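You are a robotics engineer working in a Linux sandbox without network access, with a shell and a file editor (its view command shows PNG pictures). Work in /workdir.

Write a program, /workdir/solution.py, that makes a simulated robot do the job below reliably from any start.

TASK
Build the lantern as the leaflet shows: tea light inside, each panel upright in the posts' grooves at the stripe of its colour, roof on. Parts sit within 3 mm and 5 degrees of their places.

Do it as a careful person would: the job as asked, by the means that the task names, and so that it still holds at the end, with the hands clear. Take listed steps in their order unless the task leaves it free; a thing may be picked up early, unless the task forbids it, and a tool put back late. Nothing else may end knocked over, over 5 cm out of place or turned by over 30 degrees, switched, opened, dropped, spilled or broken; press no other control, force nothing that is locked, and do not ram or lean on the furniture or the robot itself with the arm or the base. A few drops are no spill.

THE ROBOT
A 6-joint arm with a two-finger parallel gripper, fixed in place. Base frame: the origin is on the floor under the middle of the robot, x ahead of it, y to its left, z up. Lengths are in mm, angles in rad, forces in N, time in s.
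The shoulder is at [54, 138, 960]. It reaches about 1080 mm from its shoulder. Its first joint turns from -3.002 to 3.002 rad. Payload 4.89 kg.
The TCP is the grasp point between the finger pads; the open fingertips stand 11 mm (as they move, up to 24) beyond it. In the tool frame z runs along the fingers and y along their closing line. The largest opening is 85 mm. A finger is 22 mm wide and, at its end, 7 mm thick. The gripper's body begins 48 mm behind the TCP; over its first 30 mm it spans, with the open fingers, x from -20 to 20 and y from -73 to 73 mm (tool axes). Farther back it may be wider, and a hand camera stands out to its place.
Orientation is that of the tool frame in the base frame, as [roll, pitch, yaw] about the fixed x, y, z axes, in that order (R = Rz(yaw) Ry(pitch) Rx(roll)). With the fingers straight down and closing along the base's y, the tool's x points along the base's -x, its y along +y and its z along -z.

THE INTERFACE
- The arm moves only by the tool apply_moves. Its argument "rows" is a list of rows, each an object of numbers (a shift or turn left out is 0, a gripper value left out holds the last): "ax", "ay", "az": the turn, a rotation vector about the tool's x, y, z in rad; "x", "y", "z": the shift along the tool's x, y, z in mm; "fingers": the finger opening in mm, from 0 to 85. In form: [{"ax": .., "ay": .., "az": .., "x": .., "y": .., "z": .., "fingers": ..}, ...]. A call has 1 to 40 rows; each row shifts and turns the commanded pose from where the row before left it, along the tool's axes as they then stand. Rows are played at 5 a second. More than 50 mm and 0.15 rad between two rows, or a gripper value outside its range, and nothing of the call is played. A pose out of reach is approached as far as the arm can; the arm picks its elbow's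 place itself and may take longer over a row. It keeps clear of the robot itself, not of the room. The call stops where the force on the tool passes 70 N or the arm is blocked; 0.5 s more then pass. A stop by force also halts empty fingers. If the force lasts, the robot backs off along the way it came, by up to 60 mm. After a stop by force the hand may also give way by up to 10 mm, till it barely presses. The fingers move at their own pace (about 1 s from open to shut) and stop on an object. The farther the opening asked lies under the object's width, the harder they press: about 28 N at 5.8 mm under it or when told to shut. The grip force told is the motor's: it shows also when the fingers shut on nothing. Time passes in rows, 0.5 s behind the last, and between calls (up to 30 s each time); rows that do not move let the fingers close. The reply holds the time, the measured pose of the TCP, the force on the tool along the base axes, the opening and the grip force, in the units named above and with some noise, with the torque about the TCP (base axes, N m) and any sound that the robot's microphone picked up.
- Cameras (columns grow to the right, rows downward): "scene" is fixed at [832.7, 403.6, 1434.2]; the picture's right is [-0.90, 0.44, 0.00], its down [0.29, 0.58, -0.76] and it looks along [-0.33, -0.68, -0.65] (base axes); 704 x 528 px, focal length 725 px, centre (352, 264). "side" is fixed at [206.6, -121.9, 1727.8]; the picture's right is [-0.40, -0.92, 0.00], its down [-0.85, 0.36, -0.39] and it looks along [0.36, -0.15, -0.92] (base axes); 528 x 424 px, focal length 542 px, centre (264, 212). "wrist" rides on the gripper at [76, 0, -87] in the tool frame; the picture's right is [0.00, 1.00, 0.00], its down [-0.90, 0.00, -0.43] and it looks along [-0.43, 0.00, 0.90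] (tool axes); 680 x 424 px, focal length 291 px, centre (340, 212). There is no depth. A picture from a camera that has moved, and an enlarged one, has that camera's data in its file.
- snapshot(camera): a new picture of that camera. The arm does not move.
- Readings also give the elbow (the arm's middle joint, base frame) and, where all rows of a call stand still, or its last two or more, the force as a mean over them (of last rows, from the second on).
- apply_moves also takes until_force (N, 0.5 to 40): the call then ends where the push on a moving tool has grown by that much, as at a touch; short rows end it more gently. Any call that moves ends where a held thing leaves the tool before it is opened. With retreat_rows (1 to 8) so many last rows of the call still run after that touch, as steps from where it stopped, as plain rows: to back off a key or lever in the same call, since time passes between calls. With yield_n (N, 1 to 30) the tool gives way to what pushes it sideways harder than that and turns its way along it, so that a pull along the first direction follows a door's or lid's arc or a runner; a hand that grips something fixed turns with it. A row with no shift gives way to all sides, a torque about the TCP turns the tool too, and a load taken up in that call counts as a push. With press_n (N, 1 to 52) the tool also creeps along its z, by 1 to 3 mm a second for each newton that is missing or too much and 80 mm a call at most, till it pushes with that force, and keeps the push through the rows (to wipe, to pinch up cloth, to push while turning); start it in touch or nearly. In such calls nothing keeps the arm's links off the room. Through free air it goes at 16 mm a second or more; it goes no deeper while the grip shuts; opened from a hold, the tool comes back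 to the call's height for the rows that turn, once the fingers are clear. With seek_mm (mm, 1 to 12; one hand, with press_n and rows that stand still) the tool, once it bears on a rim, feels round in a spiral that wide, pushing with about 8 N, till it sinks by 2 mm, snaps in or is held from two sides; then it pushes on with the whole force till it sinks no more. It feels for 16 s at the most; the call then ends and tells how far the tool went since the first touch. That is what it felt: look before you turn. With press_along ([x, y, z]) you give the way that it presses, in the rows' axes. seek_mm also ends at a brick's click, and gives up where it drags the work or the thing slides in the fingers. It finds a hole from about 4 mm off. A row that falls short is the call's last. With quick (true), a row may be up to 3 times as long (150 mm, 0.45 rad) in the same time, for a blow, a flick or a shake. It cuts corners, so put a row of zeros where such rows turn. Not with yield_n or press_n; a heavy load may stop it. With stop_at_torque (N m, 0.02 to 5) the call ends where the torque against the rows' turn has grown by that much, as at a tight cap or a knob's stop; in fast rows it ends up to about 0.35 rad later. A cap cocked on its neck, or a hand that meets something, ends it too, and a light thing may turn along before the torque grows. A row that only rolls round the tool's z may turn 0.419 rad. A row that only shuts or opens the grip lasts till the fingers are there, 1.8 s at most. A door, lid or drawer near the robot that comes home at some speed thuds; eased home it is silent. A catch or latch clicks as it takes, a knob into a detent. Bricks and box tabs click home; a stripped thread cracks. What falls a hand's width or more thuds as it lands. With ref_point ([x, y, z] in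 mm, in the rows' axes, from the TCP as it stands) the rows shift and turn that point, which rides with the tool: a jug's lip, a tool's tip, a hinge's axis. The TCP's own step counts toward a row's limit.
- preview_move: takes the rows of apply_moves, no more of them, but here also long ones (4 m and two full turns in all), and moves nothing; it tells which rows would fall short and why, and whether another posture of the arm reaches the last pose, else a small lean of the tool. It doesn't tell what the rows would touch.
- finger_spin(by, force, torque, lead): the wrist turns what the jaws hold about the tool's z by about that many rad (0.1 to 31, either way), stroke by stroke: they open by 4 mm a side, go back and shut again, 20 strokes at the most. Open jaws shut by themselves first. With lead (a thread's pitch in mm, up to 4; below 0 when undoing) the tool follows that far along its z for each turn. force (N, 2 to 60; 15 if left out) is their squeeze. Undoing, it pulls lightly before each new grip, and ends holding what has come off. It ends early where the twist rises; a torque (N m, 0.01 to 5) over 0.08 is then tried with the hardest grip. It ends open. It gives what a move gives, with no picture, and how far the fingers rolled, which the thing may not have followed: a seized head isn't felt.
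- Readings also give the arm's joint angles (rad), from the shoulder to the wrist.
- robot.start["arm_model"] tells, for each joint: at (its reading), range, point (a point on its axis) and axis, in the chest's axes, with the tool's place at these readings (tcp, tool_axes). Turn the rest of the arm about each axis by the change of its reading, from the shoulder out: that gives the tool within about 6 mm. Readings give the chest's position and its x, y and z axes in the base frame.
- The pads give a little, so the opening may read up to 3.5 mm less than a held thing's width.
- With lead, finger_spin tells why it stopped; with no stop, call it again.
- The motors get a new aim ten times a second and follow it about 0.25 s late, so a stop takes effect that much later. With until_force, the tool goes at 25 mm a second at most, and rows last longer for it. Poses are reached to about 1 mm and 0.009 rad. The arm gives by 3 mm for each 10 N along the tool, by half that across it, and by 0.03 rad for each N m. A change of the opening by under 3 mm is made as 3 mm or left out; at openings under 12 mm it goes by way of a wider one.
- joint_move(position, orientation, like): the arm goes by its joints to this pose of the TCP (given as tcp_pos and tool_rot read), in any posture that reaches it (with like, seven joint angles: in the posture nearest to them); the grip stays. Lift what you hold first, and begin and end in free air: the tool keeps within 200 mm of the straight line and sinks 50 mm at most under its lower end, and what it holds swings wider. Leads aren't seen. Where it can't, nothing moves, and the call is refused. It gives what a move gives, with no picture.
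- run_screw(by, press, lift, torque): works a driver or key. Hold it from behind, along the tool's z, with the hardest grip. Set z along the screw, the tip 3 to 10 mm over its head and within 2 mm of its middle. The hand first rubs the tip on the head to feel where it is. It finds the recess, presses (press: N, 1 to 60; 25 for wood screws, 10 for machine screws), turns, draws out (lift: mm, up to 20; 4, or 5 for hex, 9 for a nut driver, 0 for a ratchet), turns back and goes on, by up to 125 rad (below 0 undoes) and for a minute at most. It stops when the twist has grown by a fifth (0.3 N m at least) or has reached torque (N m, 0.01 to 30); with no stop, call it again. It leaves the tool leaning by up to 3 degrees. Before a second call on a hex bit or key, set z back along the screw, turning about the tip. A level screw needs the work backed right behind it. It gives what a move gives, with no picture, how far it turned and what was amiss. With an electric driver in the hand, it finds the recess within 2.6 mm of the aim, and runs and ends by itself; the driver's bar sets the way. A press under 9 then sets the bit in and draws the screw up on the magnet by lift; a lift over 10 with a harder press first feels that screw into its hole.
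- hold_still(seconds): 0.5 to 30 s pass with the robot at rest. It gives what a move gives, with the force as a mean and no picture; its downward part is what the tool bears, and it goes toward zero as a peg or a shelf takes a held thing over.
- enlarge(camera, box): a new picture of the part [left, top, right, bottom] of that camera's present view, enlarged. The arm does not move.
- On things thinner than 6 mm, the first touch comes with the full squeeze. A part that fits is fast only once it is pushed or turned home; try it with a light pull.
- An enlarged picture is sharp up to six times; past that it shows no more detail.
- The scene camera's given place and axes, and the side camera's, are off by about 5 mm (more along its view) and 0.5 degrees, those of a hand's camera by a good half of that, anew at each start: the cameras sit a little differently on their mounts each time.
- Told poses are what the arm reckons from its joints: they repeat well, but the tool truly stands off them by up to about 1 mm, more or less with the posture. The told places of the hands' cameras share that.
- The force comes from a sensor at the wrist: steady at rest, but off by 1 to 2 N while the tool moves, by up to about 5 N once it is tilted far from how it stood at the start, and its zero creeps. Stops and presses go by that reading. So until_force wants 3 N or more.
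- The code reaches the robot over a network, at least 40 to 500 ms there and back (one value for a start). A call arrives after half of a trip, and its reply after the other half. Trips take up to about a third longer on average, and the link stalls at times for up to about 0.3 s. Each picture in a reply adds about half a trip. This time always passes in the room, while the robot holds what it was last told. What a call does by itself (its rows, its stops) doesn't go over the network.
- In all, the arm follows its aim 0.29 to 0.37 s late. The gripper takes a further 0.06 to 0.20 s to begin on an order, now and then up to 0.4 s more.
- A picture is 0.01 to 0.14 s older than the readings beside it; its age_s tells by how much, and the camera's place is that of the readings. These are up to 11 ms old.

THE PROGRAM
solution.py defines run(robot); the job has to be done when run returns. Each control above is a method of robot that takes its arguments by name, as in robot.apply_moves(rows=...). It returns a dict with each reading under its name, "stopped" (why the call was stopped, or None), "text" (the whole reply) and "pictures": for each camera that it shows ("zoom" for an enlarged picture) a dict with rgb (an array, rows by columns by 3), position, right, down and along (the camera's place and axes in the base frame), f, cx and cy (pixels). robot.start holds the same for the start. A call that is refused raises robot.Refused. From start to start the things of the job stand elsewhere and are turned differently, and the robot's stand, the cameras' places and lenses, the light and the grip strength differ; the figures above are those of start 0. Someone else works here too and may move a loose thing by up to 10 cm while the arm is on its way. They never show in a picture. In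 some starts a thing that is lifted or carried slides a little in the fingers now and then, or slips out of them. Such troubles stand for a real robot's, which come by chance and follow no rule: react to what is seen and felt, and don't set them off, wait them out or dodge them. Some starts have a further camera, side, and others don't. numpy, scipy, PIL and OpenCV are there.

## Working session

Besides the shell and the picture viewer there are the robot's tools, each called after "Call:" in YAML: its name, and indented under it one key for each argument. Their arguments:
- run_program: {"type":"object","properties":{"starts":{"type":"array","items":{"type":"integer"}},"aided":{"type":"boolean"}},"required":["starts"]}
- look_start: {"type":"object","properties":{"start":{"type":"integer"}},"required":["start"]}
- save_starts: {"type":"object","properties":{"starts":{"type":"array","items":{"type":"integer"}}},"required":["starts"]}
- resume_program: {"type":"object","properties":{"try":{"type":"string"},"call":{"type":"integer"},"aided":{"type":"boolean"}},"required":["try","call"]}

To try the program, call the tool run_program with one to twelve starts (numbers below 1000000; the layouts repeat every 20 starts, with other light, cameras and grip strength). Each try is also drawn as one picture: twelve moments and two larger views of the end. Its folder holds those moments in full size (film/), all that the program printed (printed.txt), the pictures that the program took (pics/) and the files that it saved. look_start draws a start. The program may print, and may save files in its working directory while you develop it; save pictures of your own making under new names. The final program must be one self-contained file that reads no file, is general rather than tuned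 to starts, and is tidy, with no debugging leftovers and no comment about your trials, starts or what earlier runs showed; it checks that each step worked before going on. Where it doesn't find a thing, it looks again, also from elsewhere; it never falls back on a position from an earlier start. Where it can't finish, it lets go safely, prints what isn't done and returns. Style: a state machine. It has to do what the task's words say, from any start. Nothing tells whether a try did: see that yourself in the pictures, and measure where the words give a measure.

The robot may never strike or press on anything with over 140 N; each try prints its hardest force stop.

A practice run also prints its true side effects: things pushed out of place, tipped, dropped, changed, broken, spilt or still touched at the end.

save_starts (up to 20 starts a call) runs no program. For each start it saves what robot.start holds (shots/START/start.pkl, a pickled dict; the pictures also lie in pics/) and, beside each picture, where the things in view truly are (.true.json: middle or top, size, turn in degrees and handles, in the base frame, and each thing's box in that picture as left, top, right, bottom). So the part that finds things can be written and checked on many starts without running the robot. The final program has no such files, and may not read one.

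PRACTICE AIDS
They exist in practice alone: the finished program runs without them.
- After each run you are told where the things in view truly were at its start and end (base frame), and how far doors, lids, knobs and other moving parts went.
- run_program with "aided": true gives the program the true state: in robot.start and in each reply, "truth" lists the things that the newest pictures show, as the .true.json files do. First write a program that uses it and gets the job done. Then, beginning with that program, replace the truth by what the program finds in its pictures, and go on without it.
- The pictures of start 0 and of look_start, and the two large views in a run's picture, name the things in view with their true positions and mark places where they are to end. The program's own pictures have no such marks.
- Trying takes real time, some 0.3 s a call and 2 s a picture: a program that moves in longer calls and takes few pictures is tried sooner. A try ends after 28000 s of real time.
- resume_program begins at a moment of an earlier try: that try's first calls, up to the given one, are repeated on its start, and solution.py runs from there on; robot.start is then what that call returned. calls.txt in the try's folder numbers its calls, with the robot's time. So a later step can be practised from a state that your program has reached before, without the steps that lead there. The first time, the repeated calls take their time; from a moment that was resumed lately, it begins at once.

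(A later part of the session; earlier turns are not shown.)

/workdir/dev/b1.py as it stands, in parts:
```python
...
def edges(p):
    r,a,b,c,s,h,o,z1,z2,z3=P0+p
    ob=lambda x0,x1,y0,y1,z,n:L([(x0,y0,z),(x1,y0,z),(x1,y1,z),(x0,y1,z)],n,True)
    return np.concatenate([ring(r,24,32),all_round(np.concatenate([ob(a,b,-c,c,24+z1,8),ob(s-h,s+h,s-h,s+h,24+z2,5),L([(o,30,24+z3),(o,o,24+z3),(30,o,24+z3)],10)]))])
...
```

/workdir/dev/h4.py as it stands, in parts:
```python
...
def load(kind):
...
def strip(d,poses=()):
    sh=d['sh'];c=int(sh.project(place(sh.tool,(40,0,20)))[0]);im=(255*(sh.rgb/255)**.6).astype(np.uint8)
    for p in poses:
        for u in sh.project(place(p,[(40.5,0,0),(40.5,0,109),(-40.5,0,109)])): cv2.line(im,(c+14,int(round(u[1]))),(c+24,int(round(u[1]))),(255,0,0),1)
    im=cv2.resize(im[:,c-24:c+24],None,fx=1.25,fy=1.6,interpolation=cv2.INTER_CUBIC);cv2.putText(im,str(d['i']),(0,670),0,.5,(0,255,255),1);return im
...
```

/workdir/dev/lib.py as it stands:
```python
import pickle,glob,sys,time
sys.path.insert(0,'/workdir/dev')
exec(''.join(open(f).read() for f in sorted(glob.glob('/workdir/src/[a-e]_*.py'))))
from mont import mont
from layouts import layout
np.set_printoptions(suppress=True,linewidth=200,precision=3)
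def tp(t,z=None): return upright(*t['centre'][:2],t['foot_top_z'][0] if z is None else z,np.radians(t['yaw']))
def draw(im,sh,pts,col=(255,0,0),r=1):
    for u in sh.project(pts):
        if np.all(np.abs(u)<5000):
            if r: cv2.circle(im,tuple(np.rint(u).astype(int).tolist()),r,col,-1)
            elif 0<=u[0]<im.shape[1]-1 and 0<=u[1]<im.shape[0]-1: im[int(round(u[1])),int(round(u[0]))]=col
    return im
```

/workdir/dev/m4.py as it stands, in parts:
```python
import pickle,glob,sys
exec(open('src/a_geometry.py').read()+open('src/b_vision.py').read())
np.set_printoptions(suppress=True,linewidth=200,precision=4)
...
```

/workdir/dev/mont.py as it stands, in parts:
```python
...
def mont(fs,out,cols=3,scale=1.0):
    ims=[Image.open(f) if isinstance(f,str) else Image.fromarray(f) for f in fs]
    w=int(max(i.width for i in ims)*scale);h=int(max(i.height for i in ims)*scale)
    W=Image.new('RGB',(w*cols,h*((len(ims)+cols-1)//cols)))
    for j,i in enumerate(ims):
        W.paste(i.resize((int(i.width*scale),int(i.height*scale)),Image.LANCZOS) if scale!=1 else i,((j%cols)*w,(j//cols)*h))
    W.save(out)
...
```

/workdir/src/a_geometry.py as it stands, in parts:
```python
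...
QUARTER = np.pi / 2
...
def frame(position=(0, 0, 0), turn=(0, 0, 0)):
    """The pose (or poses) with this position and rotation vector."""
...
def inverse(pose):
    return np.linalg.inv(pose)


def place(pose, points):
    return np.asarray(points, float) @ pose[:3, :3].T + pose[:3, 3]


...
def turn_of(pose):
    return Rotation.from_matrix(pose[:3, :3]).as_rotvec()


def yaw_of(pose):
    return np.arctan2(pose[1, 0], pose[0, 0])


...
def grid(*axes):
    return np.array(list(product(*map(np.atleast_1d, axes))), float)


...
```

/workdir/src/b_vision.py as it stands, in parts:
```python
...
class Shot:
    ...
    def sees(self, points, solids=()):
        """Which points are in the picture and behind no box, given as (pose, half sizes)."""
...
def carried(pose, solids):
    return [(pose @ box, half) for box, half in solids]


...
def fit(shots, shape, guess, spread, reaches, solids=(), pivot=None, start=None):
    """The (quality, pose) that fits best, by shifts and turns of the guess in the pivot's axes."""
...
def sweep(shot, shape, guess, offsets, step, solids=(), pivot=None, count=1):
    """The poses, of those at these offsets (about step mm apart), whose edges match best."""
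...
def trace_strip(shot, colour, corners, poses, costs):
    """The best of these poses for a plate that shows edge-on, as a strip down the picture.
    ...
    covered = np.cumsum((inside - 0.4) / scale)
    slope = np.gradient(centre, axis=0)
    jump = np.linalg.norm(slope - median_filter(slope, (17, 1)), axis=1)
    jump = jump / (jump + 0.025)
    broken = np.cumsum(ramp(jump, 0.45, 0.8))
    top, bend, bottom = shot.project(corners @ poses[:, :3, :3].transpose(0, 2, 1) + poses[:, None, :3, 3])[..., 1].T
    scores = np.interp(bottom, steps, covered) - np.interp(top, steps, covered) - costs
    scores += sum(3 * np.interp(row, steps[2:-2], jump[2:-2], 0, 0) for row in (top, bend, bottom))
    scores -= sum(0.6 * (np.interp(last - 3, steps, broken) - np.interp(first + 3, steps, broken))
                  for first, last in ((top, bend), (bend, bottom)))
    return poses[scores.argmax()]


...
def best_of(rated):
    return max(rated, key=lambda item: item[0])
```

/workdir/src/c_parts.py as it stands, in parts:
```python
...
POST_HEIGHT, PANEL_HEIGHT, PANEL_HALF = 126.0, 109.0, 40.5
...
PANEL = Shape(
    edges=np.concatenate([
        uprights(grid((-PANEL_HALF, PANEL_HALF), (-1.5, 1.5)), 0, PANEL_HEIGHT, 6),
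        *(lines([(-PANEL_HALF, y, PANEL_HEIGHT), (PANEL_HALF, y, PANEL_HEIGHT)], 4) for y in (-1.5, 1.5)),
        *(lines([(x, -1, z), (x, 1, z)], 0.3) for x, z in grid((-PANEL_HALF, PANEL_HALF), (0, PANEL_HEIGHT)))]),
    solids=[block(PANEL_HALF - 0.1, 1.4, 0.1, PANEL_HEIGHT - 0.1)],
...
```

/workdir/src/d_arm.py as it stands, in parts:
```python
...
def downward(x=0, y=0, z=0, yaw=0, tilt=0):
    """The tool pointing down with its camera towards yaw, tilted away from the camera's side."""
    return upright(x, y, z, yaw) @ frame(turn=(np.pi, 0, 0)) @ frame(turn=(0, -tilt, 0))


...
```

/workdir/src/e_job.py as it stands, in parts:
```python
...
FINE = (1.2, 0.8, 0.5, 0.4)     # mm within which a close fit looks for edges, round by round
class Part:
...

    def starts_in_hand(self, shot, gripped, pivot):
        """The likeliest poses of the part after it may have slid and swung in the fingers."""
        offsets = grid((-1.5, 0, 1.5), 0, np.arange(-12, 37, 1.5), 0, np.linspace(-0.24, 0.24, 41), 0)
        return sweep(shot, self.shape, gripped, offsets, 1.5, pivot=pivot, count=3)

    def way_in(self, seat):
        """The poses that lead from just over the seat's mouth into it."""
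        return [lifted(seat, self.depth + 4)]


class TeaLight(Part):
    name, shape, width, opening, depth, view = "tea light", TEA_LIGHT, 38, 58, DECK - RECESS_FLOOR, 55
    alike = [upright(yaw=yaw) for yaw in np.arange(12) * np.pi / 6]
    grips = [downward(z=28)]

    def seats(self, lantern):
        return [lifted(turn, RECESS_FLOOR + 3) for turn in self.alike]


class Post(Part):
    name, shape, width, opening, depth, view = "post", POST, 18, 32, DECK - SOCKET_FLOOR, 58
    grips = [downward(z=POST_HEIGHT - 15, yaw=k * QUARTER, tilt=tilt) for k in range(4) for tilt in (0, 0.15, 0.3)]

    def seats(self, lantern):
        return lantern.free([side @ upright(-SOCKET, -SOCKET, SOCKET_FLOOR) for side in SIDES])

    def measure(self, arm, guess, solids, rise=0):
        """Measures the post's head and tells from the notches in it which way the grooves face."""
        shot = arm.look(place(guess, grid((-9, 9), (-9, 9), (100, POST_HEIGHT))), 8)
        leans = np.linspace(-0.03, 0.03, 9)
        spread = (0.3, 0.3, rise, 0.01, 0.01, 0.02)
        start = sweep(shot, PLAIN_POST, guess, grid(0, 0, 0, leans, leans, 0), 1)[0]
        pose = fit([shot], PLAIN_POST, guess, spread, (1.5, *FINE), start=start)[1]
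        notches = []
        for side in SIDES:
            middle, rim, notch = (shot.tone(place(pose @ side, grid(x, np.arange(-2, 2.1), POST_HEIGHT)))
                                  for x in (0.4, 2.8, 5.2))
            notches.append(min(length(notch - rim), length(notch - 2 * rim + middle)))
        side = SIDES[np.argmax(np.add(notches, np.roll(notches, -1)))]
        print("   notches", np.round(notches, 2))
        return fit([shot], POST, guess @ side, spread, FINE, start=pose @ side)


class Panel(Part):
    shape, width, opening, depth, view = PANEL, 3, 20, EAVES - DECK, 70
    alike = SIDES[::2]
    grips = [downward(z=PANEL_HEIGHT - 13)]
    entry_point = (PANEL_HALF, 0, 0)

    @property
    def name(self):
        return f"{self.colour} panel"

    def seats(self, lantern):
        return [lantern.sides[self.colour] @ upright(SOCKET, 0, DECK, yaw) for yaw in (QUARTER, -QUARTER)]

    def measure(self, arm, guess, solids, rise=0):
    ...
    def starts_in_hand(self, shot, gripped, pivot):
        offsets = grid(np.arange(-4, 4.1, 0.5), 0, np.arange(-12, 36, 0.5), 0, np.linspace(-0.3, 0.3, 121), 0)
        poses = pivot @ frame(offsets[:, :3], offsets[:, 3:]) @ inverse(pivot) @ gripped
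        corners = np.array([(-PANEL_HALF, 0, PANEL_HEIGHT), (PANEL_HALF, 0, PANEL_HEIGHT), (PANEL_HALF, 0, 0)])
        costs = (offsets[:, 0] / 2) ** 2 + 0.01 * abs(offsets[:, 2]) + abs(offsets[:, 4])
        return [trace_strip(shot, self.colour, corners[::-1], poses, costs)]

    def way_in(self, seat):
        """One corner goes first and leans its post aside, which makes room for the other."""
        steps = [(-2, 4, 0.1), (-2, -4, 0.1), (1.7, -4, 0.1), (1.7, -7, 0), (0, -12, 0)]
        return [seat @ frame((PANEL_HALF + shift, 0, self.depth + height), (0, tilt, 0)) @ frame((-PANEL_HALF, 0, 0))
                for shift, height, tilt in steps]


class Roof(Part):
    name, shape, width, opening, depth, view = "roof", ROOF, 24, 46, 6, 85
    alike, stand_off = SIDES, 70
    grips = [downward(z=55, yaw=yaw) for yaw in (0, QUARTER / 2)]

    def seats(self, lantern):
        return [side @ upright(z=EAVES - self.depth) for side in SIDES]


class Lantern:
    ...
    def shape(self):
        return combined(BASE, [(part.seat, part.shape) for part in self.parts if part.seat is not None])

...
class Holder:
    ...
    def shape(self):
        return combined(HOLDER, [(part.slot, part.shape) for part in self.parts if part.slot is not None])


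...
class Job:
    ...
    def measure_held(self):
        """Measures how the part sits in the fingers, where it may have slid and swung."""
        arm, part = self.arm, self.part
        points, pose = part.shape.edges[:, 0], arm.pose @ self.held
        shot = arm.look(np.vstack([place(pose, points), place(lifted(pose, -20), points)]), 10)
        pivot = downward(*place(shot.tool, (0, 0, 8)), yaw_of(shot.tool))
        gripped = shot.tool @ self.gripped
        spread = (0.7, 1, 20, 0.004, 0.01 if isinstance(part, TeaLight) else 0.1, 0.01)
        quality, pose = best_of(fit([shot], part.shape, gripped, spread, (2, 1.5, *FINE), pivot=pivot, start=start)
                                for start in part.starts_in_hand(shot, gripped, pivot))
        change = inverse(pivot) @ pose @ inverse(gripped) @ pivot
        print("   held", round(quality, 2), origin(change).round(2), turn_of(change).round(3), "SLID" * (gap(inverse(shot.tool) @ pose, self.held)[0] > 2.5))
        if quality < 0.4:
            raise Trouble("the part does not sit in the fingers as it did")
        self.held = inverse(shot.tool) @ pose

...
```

View /workdir/pics/a.png

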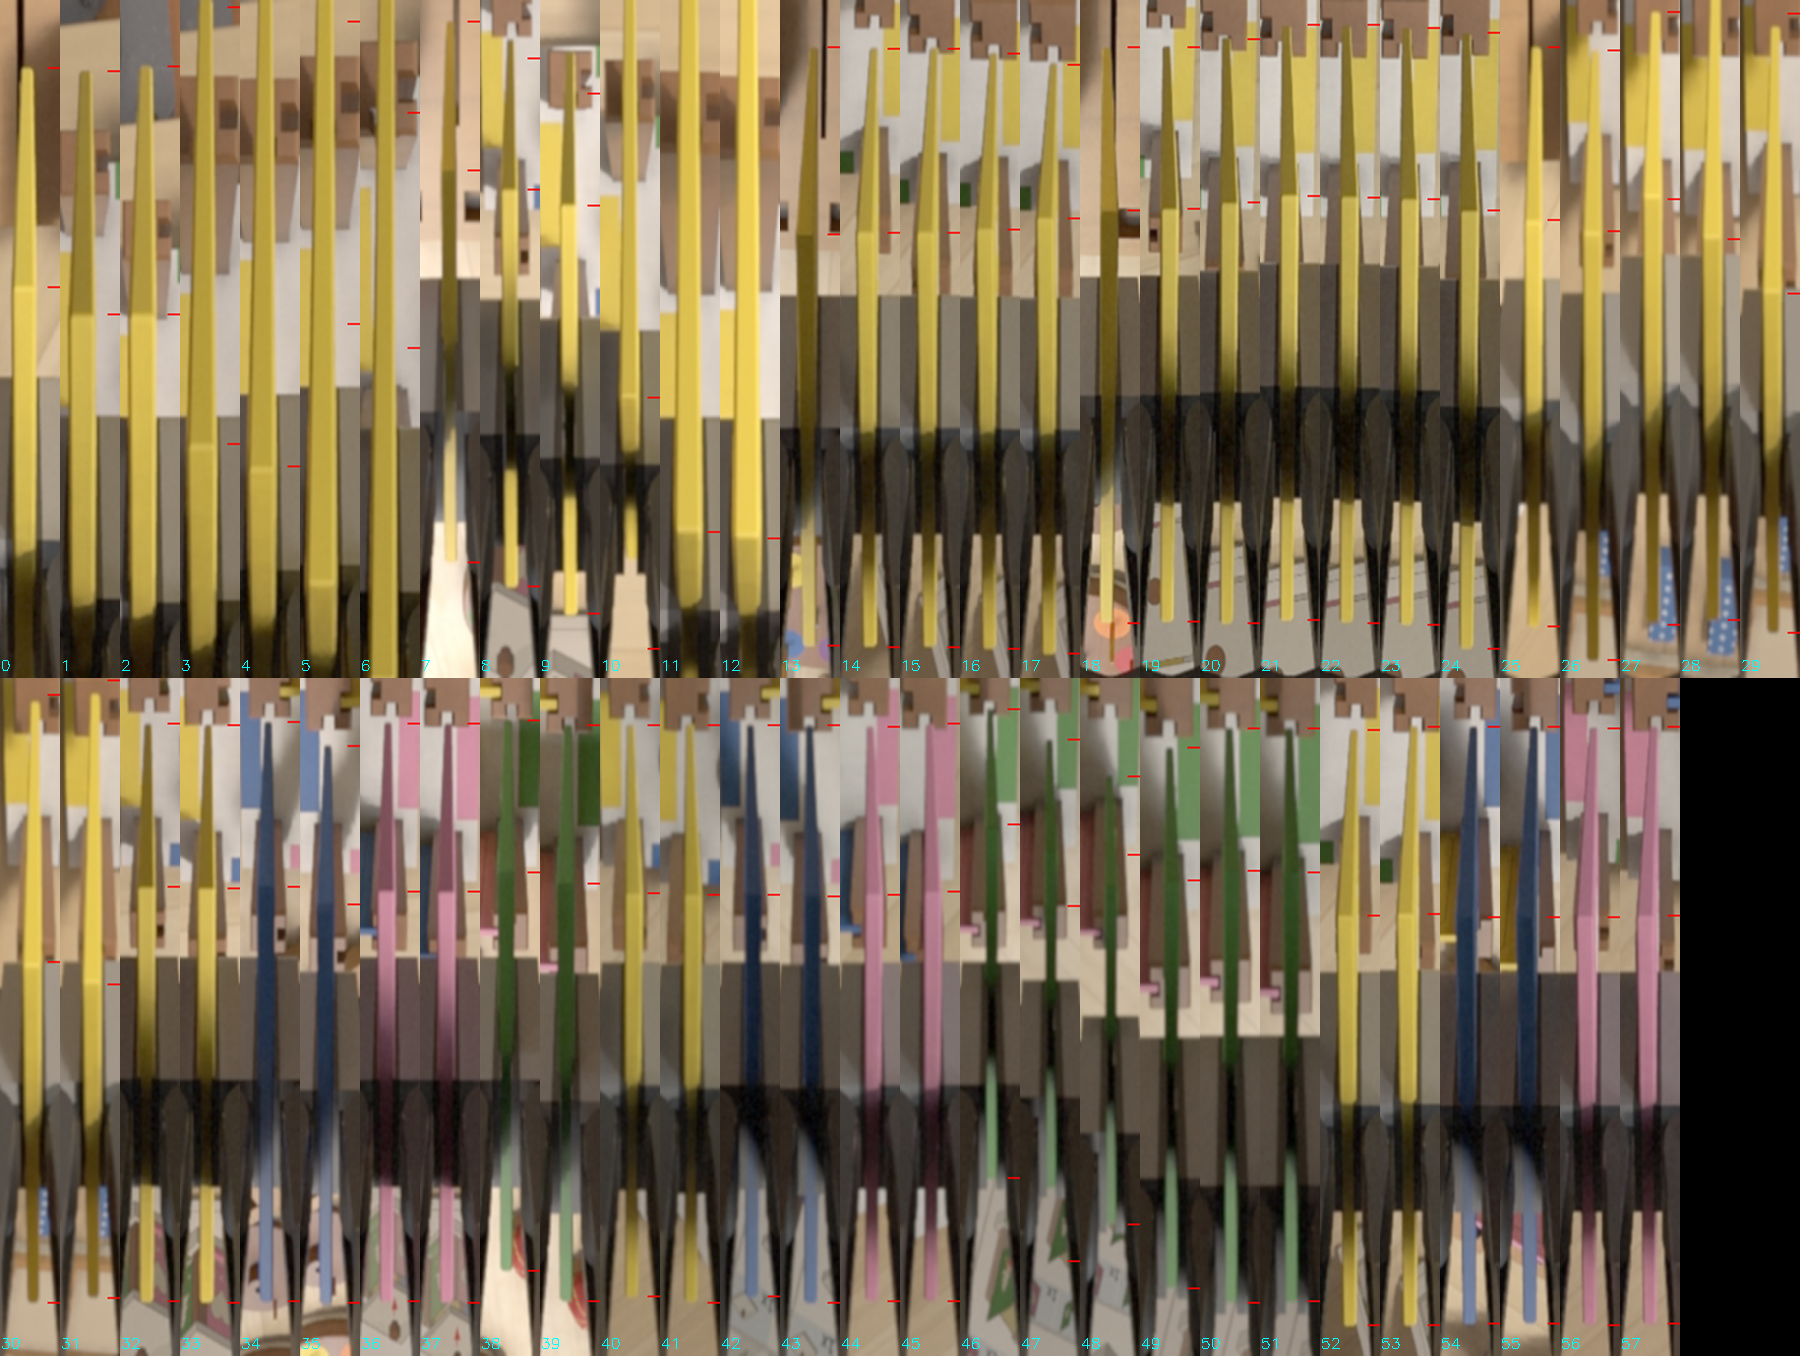

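```bash
cd /workdir && python3 - <<'E'
p='src/b_vision.py';s=open(p).read()
s=s.replace("scores -= sum(0.6 * (np.interp(last - 3, steps, broken) - np.interp(first + 3, steps, broken))\n                  for first","scores -= sum(np.interp(last - 3, steps, broken) - np.interp(first + 3, steps, broken)\n                  for first")
open(p,'w').write(s)
p='src/e_job.py';s=open(p).read()
a=s.index("    def starts_in_hand(self, shot, gripped, pivot):\n        \"\"\"");b=s.index("    def way_in(self, seat):\n        \"\"\"The poses")
s=s[:a]+'''    def measure_held(self, shot, gripped, pivot):
        """The (quality, pose) of the part in the fingers, where it may have slid and swung."""
        return best_of(fit([shot], self.shape, gripped, self.play, (2, 1.5, *FINE), pivot=pivot, start=start)
                       for start in sweep(shot, self.shape, gripped, self.slips, 1.5, pivot=pivot, count=3))

'''+s[b:]
a=s.index("    def starts_in_hand(self, shot, gripped, pivot):\n        offsets");b=s.index("    def way_in(self, seat):\n        \"\"\"One corner")
s=s[:a]+'''    def measure_held(self, shot, gripped, pivot):
        gripped = fit([shot], PANEL, gripped, (0, 1, 0, 0.005, 0, 0.005), (1.5, 1, 0.7), pivot=pivot)[1]
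        shifts, turns = self.slips[:, :3], self.slips[:, 3:]
        corners = np.array([(PANEL_HALF, 0, 0), (PANEL_HALF, 0, PANEL_HEIGHT), (-PANEL_HALF, 0, PANEL_HEIGHT)])
        costs = (shifts[:, 0] / 2.5) ** 2 + 0.01 * abs(shifts[:, 2]) + np.minimum(40 * abs(turns[:, 1]), 2)
        start = trace_strip(shot, self.colour, corners, pivot @ frame(shifts, turns) @ inverse(pivot) @ gripped, costs)
        return fit([shot], PANEL, gripped, self.play, FINE, pivot=pivot, start=start)

'''+s[b:]
s=s.replace('''    grips = [downward(z=28)]
''','''    grips = [downward(z=28)]
    slips = grid((-1.5, 0, 1.5), (-1, 0, 1), np.arange(-6, 16, 1.5), 0, np.linspace(-0.3, 0.3, 7), 0)
    play = (1, 1, 20, 0.004, 0.02, 0)
''')
s=s.replace('''for tilt in (0, 0.15, 0.3)]
''','''for tilt in (0, 0.15, 0.3)]
    slips = grid((-1.5, 0, 1.5), (-0.8, 0, 0.8), np.arange(-12, 37, 1.5), 0, np.linspace(-0.24, 0.24, 41), 0)
    play = (1, 1, 20, 0.004, 0.1, 0.01)
''')
s=s.replace('''    entry_point = (PANEL_HALF, 0, 0)
''','''    slips = grid(np.arange(-4, 4.1, 0.5), 0, np.arange(-12, 36, 0.5), 0, np.linspace(-0.3, 0.3, 121), 0)
    play = (3, 1, 20, 0.004, 0.1, 0.01)
    entry_point = (PANEL_HALF, 0, 0)
''')
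s=s.replace('''for yaw in (0, QUARTER / 2)]
''','''for yaw in (0, QUARTER / 2)]
    slips = grid(0, 0, np.arange(-4, 23, 2), 0, np.linspace(-0.2, 0.2, 11), np.linspace(-0.3, 0.3, 31))
    play = (2, 1, 20, 0.01, 0.1, 0.2)
''')
s=s.replace('''        spread = (0.7, 1, 20, 0.004, 0.01 if isinstance(part, TeaLight) else 0.1, 0.01)
        quality, pose = best_of(fit([shot], part.shape, gripped, spread, (2, 1.5, *FINE), pivot=pivot, start=start)
                                for start in part.starts_in_hand(shot, gripped, pivot))
''','''        quality, pose = part.measure_held(shot, gripped, pivot)
''')
open(p,'w').write(s)
E
cat > dev/h5.py <<'E'
exec(open('/workdir/dev/h4.py').read().split("if __name__")[0])
D=load(sys.argv[1]);ims=[];line=''
for i,d in enumerate(D):
    if i<int(sys.argv[2]): continue
    d['i']=i;sh=d['sh'];part=eval(sys.argv[1])();part.colour=d['colour']
    pivot=downward(*place(sh.tool,(0,0,8)),yaw_of(sh.tool))
    g=sh.tool@d['nom'];t0=time.time()
    q,p=part.measure_held(sh,g,pivot)
    ch=inverse(pivot)@p@inverse(g)@pivot
    line+='%2d: %.2f %4.1f %4.1f %4.0f'%(i,q,ch[0,3],ch[2,3],turn_of(ch)[1]*1000)+(' %4.0f'%(turn_of(ch)[2]*1000))*(sys.argv[1]=='Roof')+' |'+'\n'*(i%5==4)
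    if sys.argv[1]=='Panel': ims.append(strip(d,[p]))
print(line,time.time()-t0)
if ims: mont(ims,'pics/a.png',30)
E
python3 dev/h5.py Panel 7;python3 dev/h5.py Roof 0;python3 dev/h5.py TeaLight 18; python3 dev/h5.py Post 70
```

```text
 7: 0.98  0.3 15.7   -1 | 8: 0.79  1.8 15.4   -4 | 9: 0.83  4.5 15.1   -3 |
10: 0.63 -1.7  2.3  289 |11: 0.74 -4.6 -1.7  239 |12: 0.78 -4.5 -1.3  246 |13: 0.87  0.3 -0.6    0 |14: 0.94  0.5 -0.7   -4 |
15: 0.86  0.5 -0.6   -4 |16: 0.98  0.7 -0.7  -17 |17: 0.68  1.4 30.6 -134 |18: 0.88 -0.7 -0.6    1 |19: 0.92 -0.7 -0.6   -1 |
20: 0.84 -0.8 -0.4   -3 |21: 0.79 -0.7 -0.6    2 |22: 0.77 -0.7 -0.7    5 |23: 0.78 -0.7 -0.7    4 |24: 0.73 -0.7 -0.7    6 |
25: 0.93  0.0  0.2    0 |26: 0.91 -0.2  0.5   -4 |27: 0.80  0.0  0.3   -2 |28: 0.92 -2.8  1.0   80 |29: 0.84 -2.3 -0.8  130 |
30: 0.88 -1.8 -1.0  126 |31: 0.86 -2.8 -1.2  166 |32: 0.80  0.1  0.7   -0 |33: 0.80  0.1  0.6   -0 |34: 0.89  0.5  0.9    2 |
35: 0.90  0.3  1.2    1 |36: 0.85  0.2  0.8   -0 |37: 0.82  0.3  0.6    0 |38: 0.83  0.2  6.3   -2 |39: 0.78  0.3  6.2   -2 |
40: 0.86  0.0  0.8   -4 |41: 0.84  0.0  0.8   -3 |42: 0.71 -0.8  1.3    1 |43: 0.79 -0.7  1.1   -0 |44: 0.77 -0.2  0.8   -3 |
45: 0.74 -0.2  0.8   -4 |46: 0.68 -0.8 27.3    2 |47: 0.71 -1.8 26.2  -19 |48: 0.72 -3.1 22.5  -16 |49: 0.71 -0.9 26.9   -6 |
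50: 0.74 -1.1 27.4    5 |51: 0.75 -0.4 27.1   -3 |52: 0.90 -0.5 -0.2   -4 |53: 0.92 -0.5 -0.2   -4 |54: 0.81 -0.1  0.0    0 |
55: 0.85 -0.2  0.2    0 |56: 0.89 -0.1  0.1   -3 |57: 0.92 -0.1  0.2   -2 | 0.17328858375549316
 0: 0.89  0.8  0.3    5   76 | 1: 0.90  0.9  0.2    4   76 | 2: 0.89  0.9  0.2    4   76 | 3: 0.89  0.9  0.2    4   76 | 4: 0.89  0.9  0.2    4   76 |
 5: 0.89  0.9  0.2    4   76 | 6: 0.89  0.9  0.2    4   76 | 7: 0.89  0.9  0.2    5   76 | 0.18578529357910156
18: 0.72  0.2  0.6   -4 |19: 0.71  0.6  0.2  -16 |
20: 0.62 -1.2  2.2  -11 |21: 0.61 -0.5  1.0  -12 |22: 0.87 -0.2 -0.4  -27 |23: 0.72 -0.4 -0.5   -4 | 0.13335633277893066
70: 0.87  0.1  0.1   -0 |71: 0.94  0.2 -0.0   -2 |72: 0.94  0.3 -0.1   -0 |73: 0.81 -0.3  2.1  -11 |74: 0.81 -0.3  2.1  -11 |
75: 0.77 -0.5  0.9   -0 |76: 0.76 -0.5  0.9    0 |77: 0.79 -0.3  0.8    1 |78: 0.81 -0.2  0.8    1 |79: 0.87 -0.2  0.6   -3 |
80: 0.85  0.0  1.5   -6 |81: 0.86  0.1  1.4   -5 |82: 0.86  0.0  1.5   -5 |83: 0.91 -0.7  1.1    1 |84: 0.89 -0.6  1.1    2 |
85: 0.84 -1.1  0.7    2 |86: 0.83 -1.2  0.7    3 |87: 0.91 -0.8  3.3    2 |88: 0.88 -0.7  3.2    1 |89: 0.92 -0.6  0.7   -1 |
90: 0.90 -0.8  0.9    1 |91: 0.93 -0.2 -0.2    1 |92: 0.91 -0.0 -0.2    5 |93: 0.87 -0.4  0.1    1 |94: 0.88 -0.2  0.0    5 |
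95: 0.77 -0.5  0.0   -1 |96: 0.67 -0.4  0.3   14 |97: 0.80 -0.8  0.1    0 |98: 0.79 -0.6  0.0    1 | 0.1540215015411377
```

```bash
cd /workdir && cat > dev/h6.py <<'E'
exec(open('/workdir/dev/h4.py').read().split("if __name__")[0])
D=load(sys.argv[1]);ims=[]
for i in map(int,sys.argv[2:]):
    d=D[i];sh=d['sh'];part=eval(sys.argv[1])();part.colour=d['colour']
    pivot=downward(*place(sh.tool,(0,0,8)),yaw_of(sh.tool));g=sh.tool@d['nom']
    q,p=part.measure_held(sh,g,pivot)
    im=(255*(sh.rgb/255)**.7).astype(np.uint8);pts=part.shape.edges[:,0]
    draw(im,sh,place(p,pts[sh.sees(place(p,pts),carried(p,part.shape.solids))]),r=0)
    ims.append(cv2.resize(im[:220,260:420],None,fx=2.4,fy=2.4,interpolation=cv2.INTER_CUBIC))
mont(ims,'pics/a.png',5)
E
python3 dev/h6.py Post 80 92 94 95 96
```

```text
(no output)
```

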